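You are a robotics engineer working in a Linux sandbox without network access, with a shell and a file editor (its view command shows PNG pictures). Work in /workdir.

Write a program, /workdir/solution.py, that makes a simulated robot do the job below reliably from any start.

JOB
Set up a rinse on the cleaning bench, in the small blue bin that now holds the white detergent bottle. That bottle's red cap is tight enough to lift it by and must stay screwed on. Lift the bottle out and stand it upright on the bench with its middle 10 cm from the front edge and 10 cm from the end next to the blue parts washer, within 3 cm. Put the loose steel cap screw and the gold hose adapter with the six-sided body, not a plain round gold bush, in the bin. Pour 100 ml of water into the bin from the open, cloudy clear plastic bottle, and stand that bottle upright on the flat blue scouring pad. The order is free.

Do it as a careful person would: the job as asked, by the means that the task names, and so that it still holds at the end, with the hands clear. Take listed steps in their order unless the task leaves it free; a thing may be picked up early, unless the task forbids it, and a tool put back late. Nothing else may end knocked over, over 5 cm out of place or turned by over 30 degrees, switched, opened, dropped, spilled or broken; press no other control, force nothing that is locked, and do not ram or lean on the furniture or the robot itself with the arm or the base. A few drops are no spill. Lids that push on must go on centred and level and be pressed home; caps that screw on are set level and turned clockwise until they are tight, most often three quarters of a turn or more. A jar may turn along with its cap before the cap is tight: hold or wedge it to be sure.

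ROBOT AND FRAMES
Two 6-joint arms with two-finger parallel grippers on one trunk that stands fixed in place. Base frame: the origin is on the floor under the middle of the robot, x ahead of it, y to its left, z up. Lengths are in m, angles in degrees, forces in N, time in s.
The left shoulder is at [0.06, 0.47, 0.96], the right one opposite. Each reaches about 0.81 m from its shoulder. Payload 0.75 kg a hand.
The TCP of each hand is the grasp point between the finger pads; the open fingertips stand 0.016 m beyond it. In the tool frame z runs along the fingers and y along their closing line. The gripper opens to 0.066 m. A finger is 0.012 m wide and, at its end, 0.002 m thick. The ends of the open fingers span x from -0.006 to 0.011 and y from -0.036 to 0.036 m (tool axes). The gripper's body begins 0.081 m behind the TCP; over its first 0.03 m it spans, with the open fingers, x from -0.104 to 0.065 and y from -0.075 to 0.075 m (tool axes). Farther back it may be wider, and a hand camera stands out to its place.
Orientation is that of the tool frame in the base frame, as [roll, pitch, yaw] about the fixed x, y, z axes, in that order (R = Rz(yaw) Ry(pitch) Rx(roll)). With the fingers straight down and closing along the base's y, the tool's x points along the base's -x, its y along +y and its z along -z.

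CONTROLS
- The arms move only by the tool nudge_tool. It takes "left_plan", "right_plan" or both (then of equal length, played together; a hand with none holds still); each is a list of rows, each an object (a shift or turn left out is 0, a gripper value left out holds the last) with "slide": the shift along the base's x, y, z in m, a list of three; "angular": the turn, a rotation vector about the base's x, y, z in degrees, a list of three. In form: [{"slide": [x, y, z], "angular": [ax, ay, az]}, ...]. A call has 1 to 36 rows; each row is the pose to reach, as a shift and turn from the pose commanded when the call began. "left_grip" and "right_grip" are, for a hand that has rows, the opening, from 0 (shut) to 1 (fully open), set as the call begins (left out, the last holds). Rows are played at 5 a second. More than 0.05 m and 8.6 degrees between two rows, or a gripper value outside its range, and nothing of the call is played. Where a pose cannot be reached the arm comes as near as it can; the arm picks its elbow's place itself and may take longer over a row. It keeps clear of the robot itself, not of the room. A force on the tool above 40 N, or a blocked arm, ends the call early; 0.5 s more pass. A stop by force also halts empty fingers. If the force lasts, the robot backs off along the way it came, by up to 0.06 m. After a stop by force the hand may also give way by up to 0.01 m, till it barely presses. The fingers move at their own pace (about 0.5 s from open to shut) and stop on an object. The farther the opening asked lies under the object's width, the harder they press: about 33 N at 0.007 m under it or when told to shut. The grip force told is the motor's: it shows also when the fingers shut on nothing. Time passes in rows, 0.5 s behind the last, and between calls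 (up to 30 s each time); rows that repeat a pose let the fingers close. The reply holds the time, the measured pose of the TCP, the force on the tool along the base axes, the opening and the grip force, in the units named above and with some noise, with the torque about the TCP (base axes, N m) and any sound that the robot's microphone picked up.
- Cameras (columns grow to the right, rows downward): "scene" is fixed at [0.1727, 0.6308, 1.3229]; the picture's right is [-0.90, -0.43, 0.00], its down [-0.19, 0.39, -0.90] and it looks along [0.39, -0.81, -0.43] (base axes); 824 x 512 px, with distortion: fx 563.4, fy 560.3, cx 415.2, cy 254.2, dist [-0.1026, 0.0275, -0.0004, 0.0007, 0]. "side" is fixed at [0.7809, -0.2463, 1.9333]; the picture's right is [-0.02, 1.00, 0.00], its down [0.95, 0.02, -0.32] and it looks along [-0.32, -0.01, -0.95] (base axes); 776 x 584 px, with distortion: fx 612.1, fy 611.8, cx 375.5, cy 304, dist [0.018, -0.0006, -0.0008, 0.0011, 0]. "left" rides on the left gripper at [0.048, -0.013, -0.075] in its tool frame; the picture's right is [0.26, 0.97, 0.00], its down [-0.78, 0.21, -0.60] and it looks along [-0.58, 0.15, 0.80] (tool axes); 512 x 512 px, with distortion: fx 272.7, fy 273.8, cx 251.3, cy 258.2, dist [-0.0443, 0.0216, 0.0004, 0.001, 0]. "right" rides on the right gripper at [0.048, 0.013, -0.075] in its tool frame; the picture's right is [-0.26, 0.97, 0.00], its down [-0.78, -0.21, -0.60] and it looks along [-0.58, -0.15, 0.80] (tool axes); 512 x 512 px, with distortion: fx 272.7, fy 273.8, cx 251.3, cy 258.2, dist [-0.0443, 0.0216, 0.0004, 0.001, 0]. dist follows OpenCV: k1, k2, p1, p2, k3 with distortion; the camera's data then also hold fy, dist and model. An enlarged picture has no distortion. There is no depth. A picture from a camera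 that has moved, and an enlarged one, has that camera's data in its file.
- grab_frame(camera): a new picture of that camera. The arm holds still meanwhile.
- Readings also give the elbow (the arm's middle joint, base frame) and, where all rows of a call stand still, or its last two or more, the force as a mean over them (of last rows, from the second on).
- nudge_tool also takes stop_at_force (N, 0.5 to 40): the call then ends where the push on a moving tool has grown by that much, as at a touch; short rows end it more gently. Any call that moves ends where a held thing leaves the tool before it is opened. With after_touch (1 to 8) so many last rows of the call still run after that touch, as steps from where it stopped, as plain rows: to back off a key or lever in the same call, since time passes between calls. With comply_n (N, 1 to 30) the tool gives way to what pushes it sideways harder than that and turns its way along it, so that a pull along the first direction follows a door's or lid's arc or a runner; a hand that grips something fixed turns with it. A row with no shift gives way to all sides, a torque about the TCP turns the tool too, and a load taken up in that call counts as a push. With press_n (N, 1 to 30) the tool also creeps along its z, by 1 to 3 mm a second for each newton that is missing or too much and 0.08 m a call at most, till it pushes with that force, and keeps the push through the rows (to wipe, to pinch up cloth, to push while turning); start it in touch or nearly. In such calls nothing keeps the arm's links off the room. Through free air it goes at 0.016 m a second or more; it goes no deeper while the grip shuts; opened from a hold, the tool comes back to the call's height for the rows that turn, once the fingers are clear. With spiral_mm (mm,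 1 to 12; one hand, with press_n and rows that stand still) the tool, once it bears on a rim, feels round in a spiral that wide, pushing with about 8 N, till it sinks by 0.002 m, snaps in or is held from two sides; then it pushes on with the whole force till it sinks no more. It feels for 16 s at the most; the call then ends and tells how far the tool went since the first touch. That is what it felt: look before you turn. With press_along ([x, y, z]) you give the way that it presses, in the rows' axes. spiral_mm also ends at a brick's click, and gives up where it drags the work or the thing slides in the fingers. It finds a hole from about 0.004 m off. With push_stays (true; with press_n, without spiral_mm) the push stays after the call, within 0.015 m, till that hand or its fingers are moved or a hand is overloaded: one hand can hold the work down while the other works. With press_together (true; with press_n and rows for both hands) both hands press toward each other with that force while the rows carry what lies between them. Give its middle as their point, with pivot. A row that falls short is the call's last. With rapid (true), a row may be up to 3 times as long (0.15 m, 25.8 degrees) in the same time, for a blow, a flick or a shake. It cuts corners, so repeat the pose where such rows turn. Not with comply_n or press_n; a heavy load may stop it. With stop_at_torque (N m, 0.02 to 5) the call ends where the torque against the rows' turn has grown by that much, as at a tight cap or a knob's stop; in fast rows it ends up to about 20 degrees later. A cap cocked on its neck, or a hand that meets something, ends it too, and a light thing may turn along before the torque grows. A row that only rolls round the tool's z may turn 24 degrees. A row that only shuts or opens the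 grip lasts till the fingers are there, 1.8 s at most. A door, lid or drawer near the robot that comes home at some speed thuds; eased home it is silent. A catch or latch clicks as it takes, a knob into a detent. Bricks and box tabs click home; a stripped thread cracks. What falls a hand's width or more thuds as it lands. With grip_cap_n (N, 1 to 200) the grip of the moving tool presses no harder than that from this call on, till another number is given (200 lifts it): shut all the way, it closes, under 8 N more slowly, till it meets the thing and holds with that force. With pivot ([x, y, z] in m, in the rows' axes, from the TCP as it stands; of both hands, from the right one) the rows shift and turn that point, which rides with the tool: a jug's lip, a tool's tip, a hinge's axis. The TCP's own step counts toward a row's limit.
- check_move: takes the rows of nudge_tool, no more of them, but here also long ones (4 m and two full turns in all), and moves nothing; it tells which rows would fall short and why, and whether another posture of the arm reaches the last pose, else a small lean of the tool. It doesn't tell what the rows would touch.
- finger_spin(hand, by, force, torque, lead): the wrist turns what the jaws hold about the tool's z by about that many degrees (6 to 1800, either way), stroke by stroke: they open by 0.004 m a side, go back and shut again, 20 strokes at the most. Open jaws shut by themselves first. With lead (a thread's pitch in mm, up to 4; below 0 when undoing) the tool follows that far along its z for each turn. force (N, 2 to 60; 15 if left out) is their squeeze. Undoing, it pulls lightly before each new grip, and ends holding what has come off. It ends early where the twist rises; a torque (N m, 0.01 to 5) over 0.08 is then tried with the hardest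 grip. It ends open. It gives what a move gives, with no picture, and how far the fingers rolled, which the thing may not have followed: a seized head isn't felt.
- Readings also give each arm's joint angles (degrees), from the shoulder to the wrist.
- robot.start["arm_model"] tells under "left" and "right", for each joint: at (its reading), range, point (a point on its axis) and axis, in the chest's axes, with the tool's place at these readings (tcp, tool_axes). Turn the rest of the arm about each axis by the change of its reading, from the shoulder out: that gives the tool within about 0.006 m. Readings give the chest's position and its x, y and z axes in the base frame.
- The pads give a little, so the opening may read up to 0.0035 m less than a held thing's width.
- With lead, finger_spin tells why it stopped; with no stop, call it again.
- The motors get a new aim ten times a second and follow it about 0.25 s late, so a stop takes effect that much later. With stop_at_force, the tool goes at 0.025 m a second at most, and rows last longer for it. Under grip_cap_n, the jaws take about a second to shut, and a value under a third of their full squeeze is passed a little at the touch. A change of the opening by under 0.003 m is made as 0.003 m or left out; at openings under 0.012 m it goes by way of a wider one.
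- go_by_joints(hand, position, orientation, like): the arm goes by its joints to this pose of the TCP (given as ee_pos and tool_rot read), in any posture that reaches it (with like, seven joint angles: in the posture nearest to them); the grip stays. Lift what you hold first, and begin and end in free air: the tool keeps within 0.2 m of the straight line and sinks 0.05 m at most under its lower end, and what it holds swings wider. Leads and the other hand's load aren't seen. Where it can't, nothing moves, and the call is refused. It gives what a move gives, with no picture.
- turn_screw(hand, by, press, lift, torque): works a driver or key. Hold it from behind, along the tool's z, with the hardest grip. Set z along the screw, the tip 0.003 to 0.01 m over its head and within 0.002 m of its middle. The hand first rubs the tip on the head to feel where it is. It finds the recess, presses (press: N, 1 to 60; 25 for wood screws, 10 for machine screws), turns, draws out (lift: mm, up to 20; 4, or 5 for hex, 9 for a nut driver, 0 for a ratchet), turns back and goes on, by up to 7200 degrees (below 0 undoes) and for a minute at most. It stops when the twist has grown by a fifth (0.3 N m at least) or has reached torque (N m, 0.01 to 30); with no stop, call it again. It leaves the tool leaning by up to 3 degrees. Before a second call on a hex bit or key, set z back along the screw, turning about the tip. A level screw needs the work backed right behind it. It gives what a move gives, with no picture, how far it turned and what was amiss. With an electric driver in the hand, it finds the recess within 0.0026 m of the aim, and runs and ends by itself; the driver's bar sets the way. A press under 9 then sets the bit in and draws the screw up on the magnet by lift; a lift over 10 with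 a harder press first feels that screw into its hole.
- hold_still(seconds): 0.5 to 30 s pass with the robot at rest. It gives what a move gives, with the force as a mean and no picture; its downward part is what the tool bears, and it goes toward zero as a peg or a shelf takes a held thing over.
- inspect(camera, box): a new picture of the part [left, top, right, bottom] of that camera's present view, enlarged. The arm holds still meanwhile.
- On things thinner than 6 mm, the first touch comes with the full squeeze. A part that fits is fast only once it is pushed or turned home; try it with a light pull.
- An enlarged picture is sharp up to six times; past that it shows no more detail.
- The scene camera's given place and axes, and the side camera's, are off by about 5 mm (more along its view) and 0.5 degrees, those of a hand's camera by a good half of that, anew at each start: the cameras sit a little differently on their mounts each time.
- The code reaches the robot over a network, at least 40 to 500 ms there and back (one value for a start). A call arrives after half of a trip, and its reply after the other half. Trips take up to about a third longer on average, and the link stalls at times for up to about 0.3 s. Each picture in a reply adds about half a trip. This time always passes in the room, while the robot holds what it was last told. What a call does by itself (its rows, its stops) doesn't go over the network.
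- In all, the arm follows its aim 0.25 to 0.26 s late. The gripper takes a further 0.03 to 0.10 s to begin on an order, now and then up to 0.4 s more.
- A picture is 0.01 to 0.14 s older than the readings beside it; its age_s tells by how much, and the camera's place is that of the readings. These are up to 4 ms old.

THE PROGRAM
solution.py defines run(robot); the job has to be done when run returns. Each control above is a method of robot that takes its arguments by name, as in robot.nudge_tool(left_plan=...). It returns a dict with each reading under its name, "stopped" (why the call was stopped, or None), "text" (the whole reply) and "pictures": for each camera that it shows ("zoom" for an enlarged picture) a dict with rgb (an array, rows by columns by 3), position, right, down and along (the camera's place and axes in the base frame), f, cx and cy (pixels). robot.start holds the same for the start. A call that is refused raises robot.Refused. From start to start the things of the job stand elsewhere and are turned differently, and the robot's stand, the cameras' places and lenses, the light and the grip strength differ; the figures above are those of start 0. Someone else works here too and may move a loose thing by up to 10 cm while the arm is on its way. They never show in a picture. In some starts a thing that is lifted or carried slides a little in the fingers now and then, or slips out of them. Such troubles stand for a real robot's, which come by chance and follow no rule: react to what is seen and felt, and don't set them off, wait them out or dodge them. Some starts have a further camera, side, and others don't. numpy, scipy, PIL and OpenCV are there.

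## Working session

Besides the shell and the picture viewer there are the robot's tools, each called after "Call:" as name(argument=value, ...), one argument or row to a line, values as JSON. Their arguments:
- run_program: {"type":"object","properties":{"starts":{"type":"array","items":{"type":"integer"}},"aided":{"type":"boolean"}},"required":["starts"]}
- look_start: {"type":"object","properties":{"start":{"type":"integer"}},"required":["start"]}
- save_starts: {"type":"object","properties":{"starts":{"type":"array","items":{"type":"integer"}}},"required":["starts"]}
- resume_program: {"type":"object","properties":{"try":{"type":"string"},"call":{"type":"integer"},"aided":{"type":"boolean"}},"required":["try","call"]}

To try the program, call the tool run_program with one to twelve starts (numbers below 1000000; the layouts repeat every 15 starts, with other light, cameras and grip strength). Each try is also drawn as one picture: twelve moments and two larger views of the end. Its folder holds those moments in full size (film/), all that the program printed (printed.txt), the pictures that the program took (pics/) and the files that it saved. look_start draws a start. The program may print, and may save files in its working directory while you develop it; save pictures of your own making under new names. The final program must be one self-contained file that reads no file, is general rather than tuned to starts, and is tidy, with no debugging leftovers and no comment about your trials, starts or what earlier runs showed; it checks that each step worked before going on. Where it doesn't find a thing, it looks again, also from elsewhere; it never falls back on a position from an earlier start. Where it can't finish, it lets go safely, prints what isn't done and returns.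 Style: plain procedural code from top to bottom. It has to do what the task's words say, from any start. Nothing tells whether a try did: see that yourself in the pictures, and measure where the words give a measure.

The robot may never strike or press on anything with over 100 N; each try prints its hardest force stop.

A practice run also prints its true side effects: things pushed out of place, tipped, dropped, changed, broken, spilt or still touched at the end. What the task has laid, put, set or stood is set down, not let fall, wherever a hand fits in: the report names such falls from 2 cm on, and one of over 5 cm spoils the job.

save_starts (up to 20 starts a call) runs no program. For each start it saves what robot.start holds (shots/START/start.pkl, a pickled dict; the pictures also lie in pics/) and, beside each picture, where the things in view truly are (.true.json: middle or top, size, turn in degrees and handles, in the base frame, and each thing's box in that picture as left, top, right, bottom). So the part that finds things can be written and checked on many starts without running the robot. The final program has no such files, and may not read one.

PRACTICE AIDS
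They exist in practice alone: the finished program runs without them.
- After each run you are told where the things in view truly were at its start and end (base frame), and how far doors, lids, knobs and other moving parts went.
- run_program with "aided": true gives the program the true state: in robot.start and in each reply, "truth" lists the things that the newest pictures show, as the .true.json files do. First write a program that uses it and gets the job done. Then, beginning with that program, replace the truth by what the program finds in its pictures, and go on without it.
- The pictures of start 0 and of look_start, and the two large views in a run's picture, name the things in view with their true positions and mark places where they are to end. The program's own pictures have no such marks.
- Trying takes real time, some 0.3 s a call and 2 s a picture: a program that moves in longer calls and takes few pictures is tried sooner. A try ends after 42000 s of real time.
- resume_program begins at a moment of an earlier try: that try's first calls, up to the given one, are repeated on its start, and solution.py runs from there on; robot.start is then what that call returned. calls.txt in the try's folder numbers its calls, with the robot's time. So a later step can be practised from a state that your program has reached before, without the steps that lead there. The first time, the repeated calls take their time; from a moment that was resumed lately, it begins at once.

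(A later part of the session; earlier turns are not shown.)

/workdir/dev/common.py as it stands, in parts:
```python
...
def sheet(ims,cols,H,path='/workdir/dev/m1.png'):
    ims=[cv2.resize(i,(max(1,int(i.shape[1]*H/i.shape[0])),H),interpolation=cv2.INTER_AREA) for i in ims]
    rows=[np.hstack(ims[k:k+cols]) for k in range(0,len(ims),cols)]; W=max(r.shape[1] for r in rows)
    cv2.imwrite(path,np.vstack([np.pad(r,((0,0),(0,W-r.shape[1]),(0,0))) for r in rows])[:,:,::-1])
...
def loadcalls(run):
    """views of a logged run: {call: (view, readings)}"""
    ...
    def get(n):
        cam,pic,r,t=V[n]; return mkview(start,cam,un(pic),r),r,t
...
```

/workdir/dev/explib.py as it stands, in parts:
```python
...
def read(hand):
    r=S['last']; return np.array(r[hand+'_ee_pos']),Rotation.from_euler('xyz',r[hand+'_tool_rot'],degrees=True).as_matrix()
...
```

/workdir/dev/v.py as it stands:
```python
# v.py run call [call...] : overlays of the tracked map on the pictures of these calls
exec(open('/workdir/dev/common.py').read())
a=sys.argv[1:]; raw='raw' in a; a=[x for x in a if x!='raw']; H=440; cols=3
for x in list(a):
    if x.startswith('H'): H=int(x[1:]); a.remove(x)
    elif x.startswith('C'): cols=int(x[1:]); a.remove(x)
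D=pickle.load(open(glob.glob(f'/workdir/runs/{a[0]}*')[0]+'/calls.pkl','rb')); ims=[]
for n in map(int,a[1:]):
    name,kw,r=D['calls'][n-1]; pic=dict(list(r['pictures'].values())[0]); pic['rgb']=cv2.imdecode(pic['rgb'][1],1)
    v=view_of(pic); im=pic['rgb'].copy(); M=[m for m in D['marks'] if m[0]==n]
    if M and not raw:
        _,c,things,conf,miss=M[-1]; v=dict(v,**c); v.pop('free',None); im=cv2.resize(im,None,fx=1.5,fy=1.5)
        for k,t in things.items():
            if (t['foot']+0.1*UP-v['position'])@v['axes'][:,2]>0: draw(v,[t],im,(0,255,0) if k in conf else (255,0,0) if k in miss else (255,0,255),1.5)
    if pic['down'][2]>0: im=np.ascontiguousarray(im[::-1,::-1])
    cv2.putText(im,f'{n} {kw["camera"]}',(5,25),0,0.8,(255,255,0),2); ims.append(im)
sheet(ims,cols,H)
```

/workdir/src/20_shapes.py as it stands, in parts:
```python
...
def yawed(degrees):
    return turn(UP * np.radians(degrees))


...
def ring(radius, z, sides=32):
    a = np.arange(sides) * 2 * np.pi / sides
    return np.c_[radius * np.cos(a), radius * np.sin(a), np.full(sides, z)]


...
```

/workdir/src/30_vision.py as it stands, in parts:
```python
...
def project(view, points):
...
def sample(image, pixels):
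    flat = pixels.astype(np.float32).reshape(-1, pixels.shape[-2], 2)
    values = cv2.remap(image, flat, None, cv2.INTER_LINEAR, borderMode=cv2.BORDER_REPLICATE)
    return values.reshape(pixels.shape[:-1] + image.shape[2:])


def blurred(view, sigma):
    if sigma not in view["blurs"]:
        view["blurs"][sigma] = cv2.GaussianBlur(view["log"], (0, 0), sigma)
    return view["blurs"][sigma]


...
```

View /workdir/dev/m1.png

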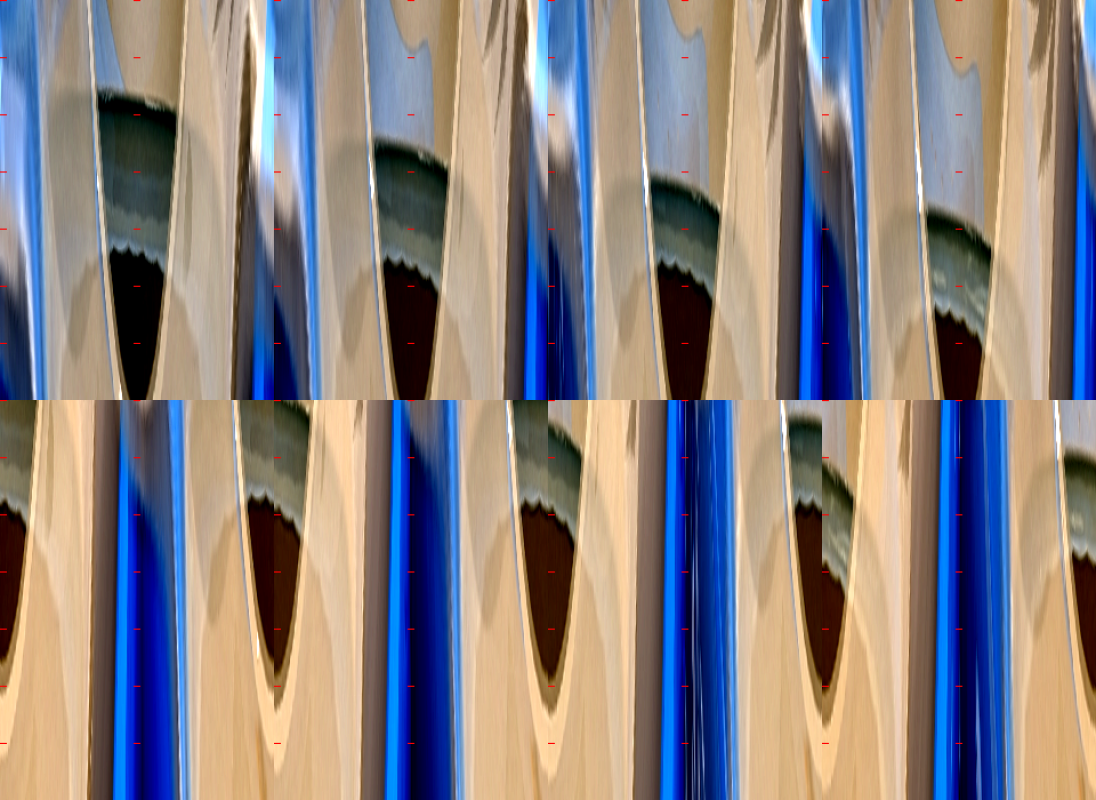

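```bash
cd /workdir && cat > dev/t_prof.py <<'E'
exec(open('/workdir/dev/common.py').read())
ims=[]
for arg in sys.argv[1:]:
  run,calls=arg.split(':'); D,start,V,get=loadcalls(run); M={m[0]:m for m in D['marks']}
  for n in map(int,calls.split(',')):
    _,c,things,_,_=M[n]; v=dict(get(n)[0],**c); t=things['water bottle']
    hs=np.arange(0.06,-0.005,-0.0002); az=np.degrees(np.arctan2(*((t['foot']-v['position'])@t['axes'])[1::-1]))
    rim=ring(0.0385,0,240)@(t['axes']@yawed(az-90)).T
    P=t['foot']+rim+(hs[:,None,None]-rim[:,2:])*t['axes'][:,2]
    g=sample(blurred(v,0.8),project(v,P)).mean(-1); g=cv2.GaussianBlur(g,(0,0),2,sigmaY=1)
    d=np.roll(g,3,0)-np.roll(g,-3,0)
    im=np.dstack([np.clip(128+d*4000,0,255).astype(np.uint8)]*3); im[::50,:6]=(255,0,0)
    ims.append(im)
    e=np.tanh(d/0.01); f=e[:,60-42:60+43].mean(1); nr=np.abs(e[:,180-42:180+43].mean(1)); k=5+f[5:-40].argmax(); k2=k-12+nr[k-12:k+13].argmax()
    print(run,n,'far %.1f (%.2f) near %.1f (%.2f)'%(hs[k]*1000,f[k],hs[k2]*1000,nr[k2]),'axis',np.degrees(t['axes'][:2,2]).round(1),'cam',c['position'].round(4),np.degrees(np.arcsin(get(n-1)[0]['axes'][2,2]*0+(c['axes']@get(n)[0]['axes'].T@get(n-1)[0]['axes'])[2,2])).round(2))
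sheet(ims,6,390)
E
python dev/t_prof.py 017:71,91,111,131 015:71,88,105,122,139 014:75,88,128
```

```text
017 71 far 44.8 (1.00) near 45.8 (1.00) axis [-0.7 -0.2] cam [0.3288 0.1388 1.1157] -11.43
017 91 far 34.0 (0.99) near 35.6 (0.80) axis [ 1.5 -0.2] cam [0.3323 0.1375 1.1148] -11.27
017 111 far 26.0 (0.99) near 27.6 (0.72) axis [ 2.3 -0.2] cam [0.3331 0.1371 1.114 ] -11.53
017 131 far 19.0 (0.99) near 20.6 (0.69) axis [ 0.5 -0.6] cam [0.3335 0.137  1.1134] -11.61
015 71 far 20.4 (0.99) near 21.2 (0.94) axis [-1.3  1.4] cam [0.4707 0.2854 1.0787] -4.53
015 88 far 19.8 (0.83) near 21.2 (0.83) axis [-7.1  0.5] cam [0.472  0.286  1.0779] -4.34
015 105 far 34.8 (0.66) near 35.4 (0.36) axis [1.3 1.1] cam [0.4726 0.2865 1.0753] -4.46
015 122 far 47.0 (0.70) near 47.6 (0.24) axis [-0.7 -3.1] cam [0.473  0.286  1.0755] -4.41
015 139 far 34.8 (0.62) near 34.0 (0.40) axis [-0.5 -0.1] cam [0.4724 0.286  1.0752] -4.38
014 75 far 27.0 (0.50) near 28.6 (0.27) axis [ 0.5 -0.5] cam [ 0.1428 -0.1817  1.1323] -9.35
014 88 far 30.0 (0.63) near 29.4 (0.31) axis [ 1.  -5.2] cam [ 0.1423 -0.1798  1.1339] -9.39
014 128 far 25.2 (0.82) near 23.0 (0.53) axis [ 1.1 -1.1] cam [ 0.1423 -0.1767  1.132 ] -9.36
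```

View /workdir/dev/m1.png

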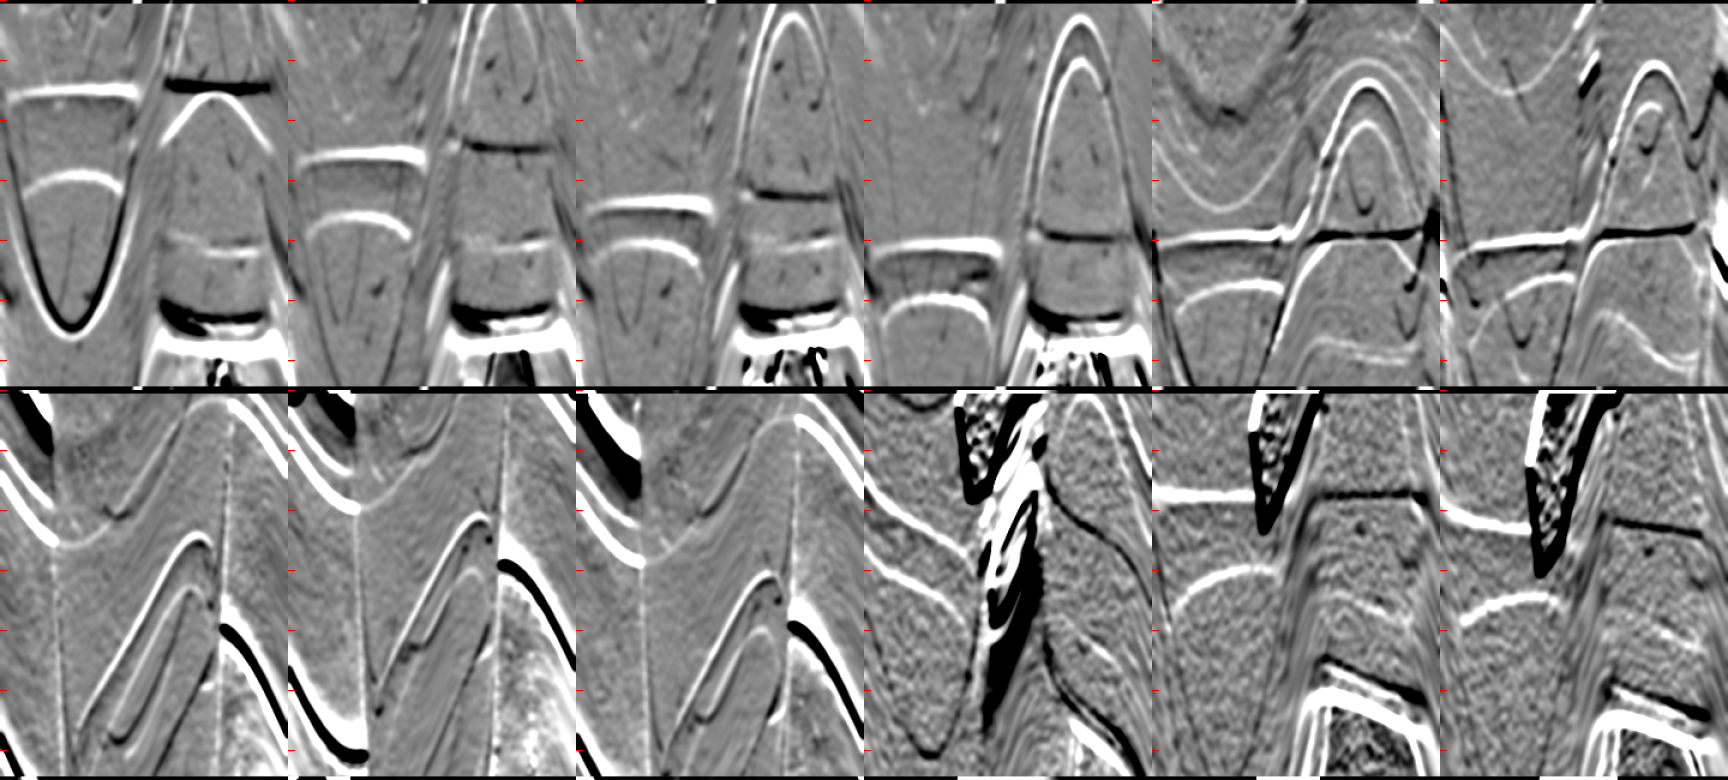

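```bash
cd /workdir && python dev/v.py 015 70 71 H520 C3; cp dev/m1.png dev/m2.png; python dev/v.py 017 70 71 131 H520 C3; python - <<'E'
import cv2,numpy as np
a,b=cv2.imread('/workdir/dev/m2.png'),cv2.imread('/workdir/dev/m1.png')
cv2.imwrite('/workdir/dev/m1.png',np.vstack([np.pad(a,((0,0),(0,b.shape[1]-a.shape[1]),(0,0))),b]))
E
grep -E "^(69|70|71) " runs/015_start3/dev.txt runs/017_start0/dev.txt | cut -c1-260
```

```text
runs/015_start3/dev.txt:69   l nudge 18  t148 [0.4822 0.1997 1.0658] q [ 15  17  80  50  75 -80] F [-17.   4.  -6.] w 0.066 0.1  
runs/015_start3/dev.txt:69 ROOM (array([0.021]), array([4.524]))
runs/015_start3/dev.txt:70 track left det(393,151,0|25|t0) bin(503,-109,0|-0|t0) pad(575,138,-1|-10|t0) wat(490,-77,106|-22|t1) sup [25, 34, 12, 28] strain 3 MISSED ['screw'] [2.4s]
runs/015_start3/dev.txt:71 track left bin(503,-109,0|-0|t0) wat(490,-79,106|-22|t2) sup [12, 39] strain 2 [0.4s]
runs/015_start3/dev.txt:71 SHOT before left wat(490,-79,106|-22|t2) tilt 1.94
runs/017_start0/dev.txt:69   l nudge 12  t154 [0.3878 0.0742 1.1008] q [50  3 90  4 42 -1] F [-10.  10.  -4.] w 0.066 0.0  
runs/017_start0/dev.txt:69 ROOM (array([0.0293]), array([4.]))
runs/017_start0/dev.txt:70 track left det(439,101,0|20|t0) bin(556,-150,1|0|t0) ada(419,-142,-0|33|t0) pad(615,149,-0|83|t0) wat(557,-110,94|-13|t1) sup [26, 31, 21, 6, 27] strain 5 [0.5s]
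runs/017_start0/dev.txt:71 track left bin(556,-150,1|0|t0) wat(557,-110,94|-13|t1) sup [21, 45] strain 6 [0.6s]
runs/017_start0/dev.txt:71 SHOT before left wat(557,-110,94|-13|t1) tilt 0.77
```

View /workdir/dev/m1.png

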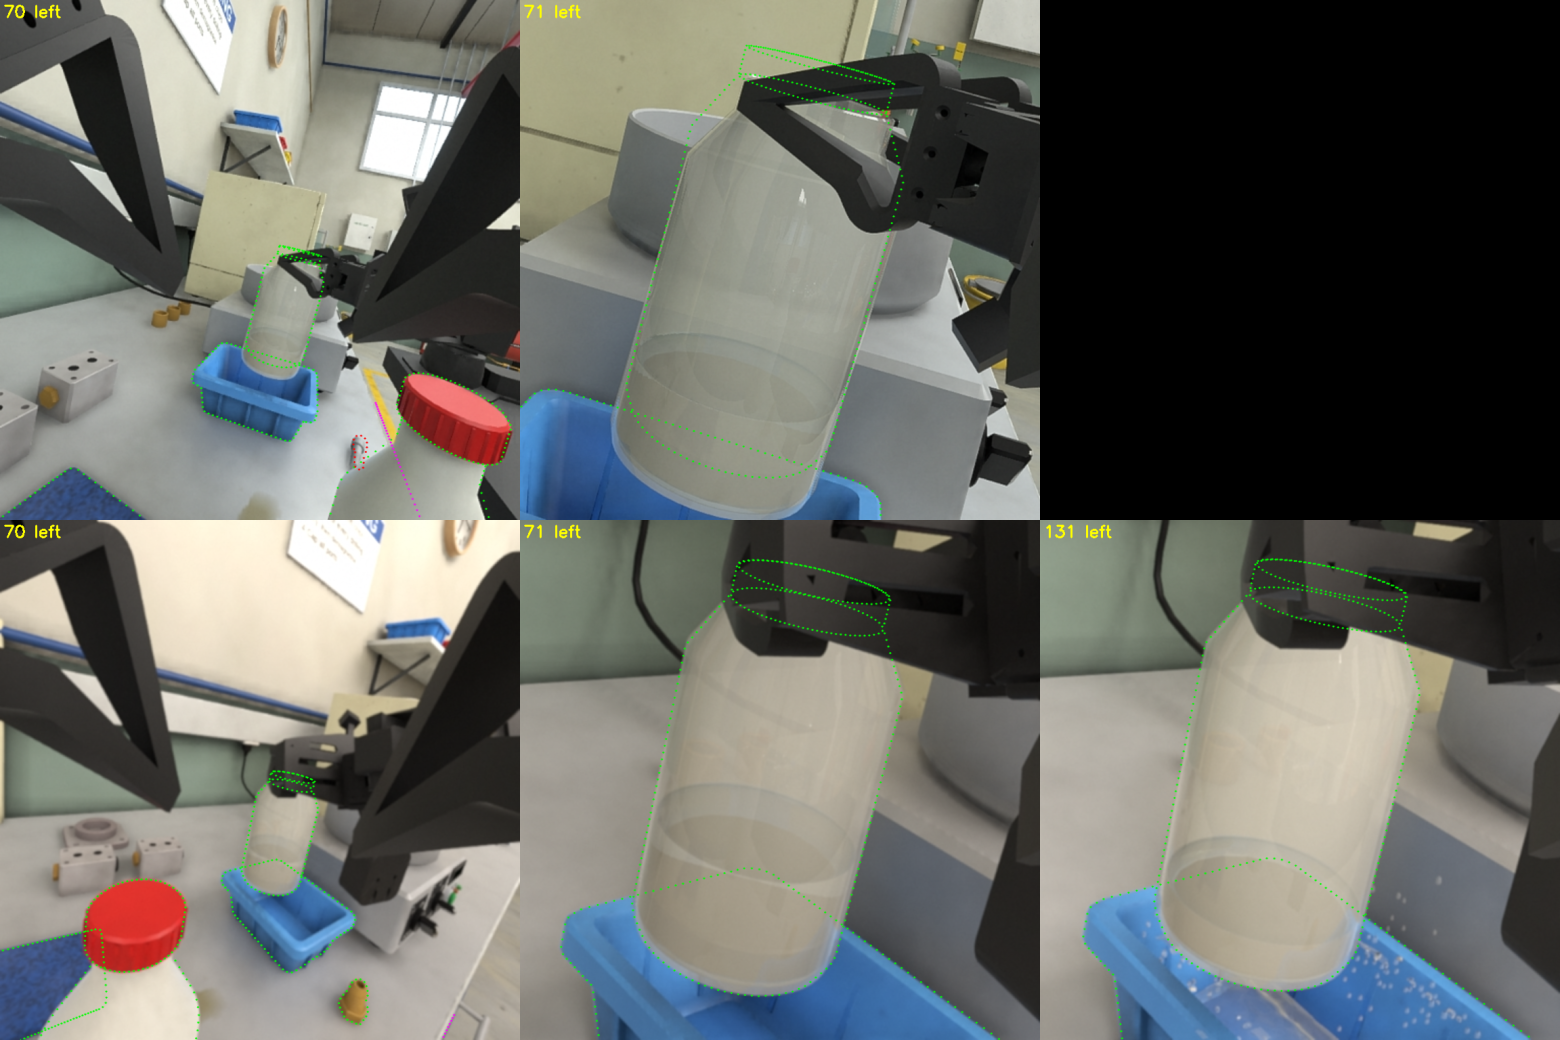

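```bash
cd /workdir && cat > dev/t_flow.py <<'E'
import numpy as np
MOUTH,NECK,BORE=0.142,0.0262,0.0385
def capacity(angle,heads):
    z=np.arange(0.0045,MOUTH,0.001); r=np.interp(z,[0.1085,0.131],[BORE,NECK]); a=np.radians(angle)
    c=np.clip(((heads[:,None]+(MOUTH-z)*np.cos(a))/np.sin(a)-NECK)/r,-1,1)
    return 1e3*(r*r*(np.arcsin(c)+c*np.sqrt(1-c*c)+np.pi/2)).sum(1)
H=np.linspace(0,0.04,81)
def left(v,angle,T,C,h0,n):
    cap=capacity(angle,H)
    for _ in range(int(T/0.05)): v-=0.05*C*max(np.interp(v,cap,H)*1000-h0,0)**n
    return v
print([(a,capacity(a,np.zeros(1)).round(0)[0]) for a in (70,75,80,84,88,90,92,95,100,105)])
data=[(192,83.9,7.7,143),(143,87.8,7.3,106),(106,90.4,7.7,73.5),(140,83,6,130)]
for C,h0,n in ((0.15,0,2),(0.1,0,2),(0.2,1,2),(0.3,2,2),(0.6,3,2),(0.2,0,1.5),(0.05,0,2.5)):
    print(C,h0,n,[round(left(v,a,T,C,h0,n)-w,1) for v,a,T,w in data])
E
python dev/t_flow.py; grep -E "^(7[4-9]|8[0-9]) " runs/017_start0/dev.txt | grep -E " r (nudge|hold)" | cut -c1-150
```

```text
[(70, np.float64(295.0)), (75, np.float64(229.0)), (80, np.float64(165.0)), (84, np.float64(117.0)), (88, np.float64(74.0)), (90, np.float64(54.0)), (92, np.float64(37.0)), (95, np.float64(17.0)), (100, np.float64(4.0)), (105, np.float64(1.0))]
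0.15 0 2 [np.float64(10.2), np.float64(1.3), np.float64(2.7), np.float64(8.6)]
0.1 0 2 [np.float64(17.9), np.float64(8.4), np.float64(8.5), np.float64(9.0)]
0.2 1 2 [np.float64(12.2), np.float64(3.3), np.float64(5.0), np.float64(9.9)]
0.3 2 2 [np.float64(13.7), np.float64(4.7), np.float64(7.0), 10.0]
0.6 3 2 [np.float64(13.7), np.float64(4.9), np.float64(8.1), 10.0]
0.2 0 1.5 [np.float64(22.4), np.float64(12.4), np.float64(11.0), np.float64(8.3)]
0.05 0 2.5 [np.float64(14.3), np.float64(5.2), np.float64(6.6), np.float64(9.4)]
74   r nudge 16  t162 [ 0.559  -0.1229  0.991 ] q [ 48  31  79 -70  49 -28] F [15. 16. -6.] w 0.0553 30.6  
76   r nudge 9  t170 [ 0.5601 -0.1269  0.9952] q [ 48  28  88 -86  44  -2] F [13. 16. -7.] w 0.0553 29.7  
78   r nudge 13  t178 [ 0.5588 -0.1303  0.9892] q [  47   28   94 -103   43   28] F [10. 12. -6.] w 0.0553 30.3  
85   r hold_ 0  t185 [ 0.5589 -0.1316  0.9897] q [  47   28   94 -103   43   28] F [ 6.  7. -6.] w 0.0553 30.0  
86   r nudge 23  t190 [ 0.5555 -0.1109  1.0701] q [ 50  30  66 -63  60 -99] F [-13. -18.  -6.] w 0.0553 30.1  
87   r nudge 5  t192 [ 0.5541 -0.115   1.0528] q [ 52  34  65 -69  65 -96] F [-13. -17.  -4.] w 0.0553 29.9  
89   r hold_ 0  t200 [ 0.5541 -0.1141  1.0534] q [ 52  34  65 -69  66 -96] F [ -8. -11.  -2.] w 0.0551 29.0  
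```

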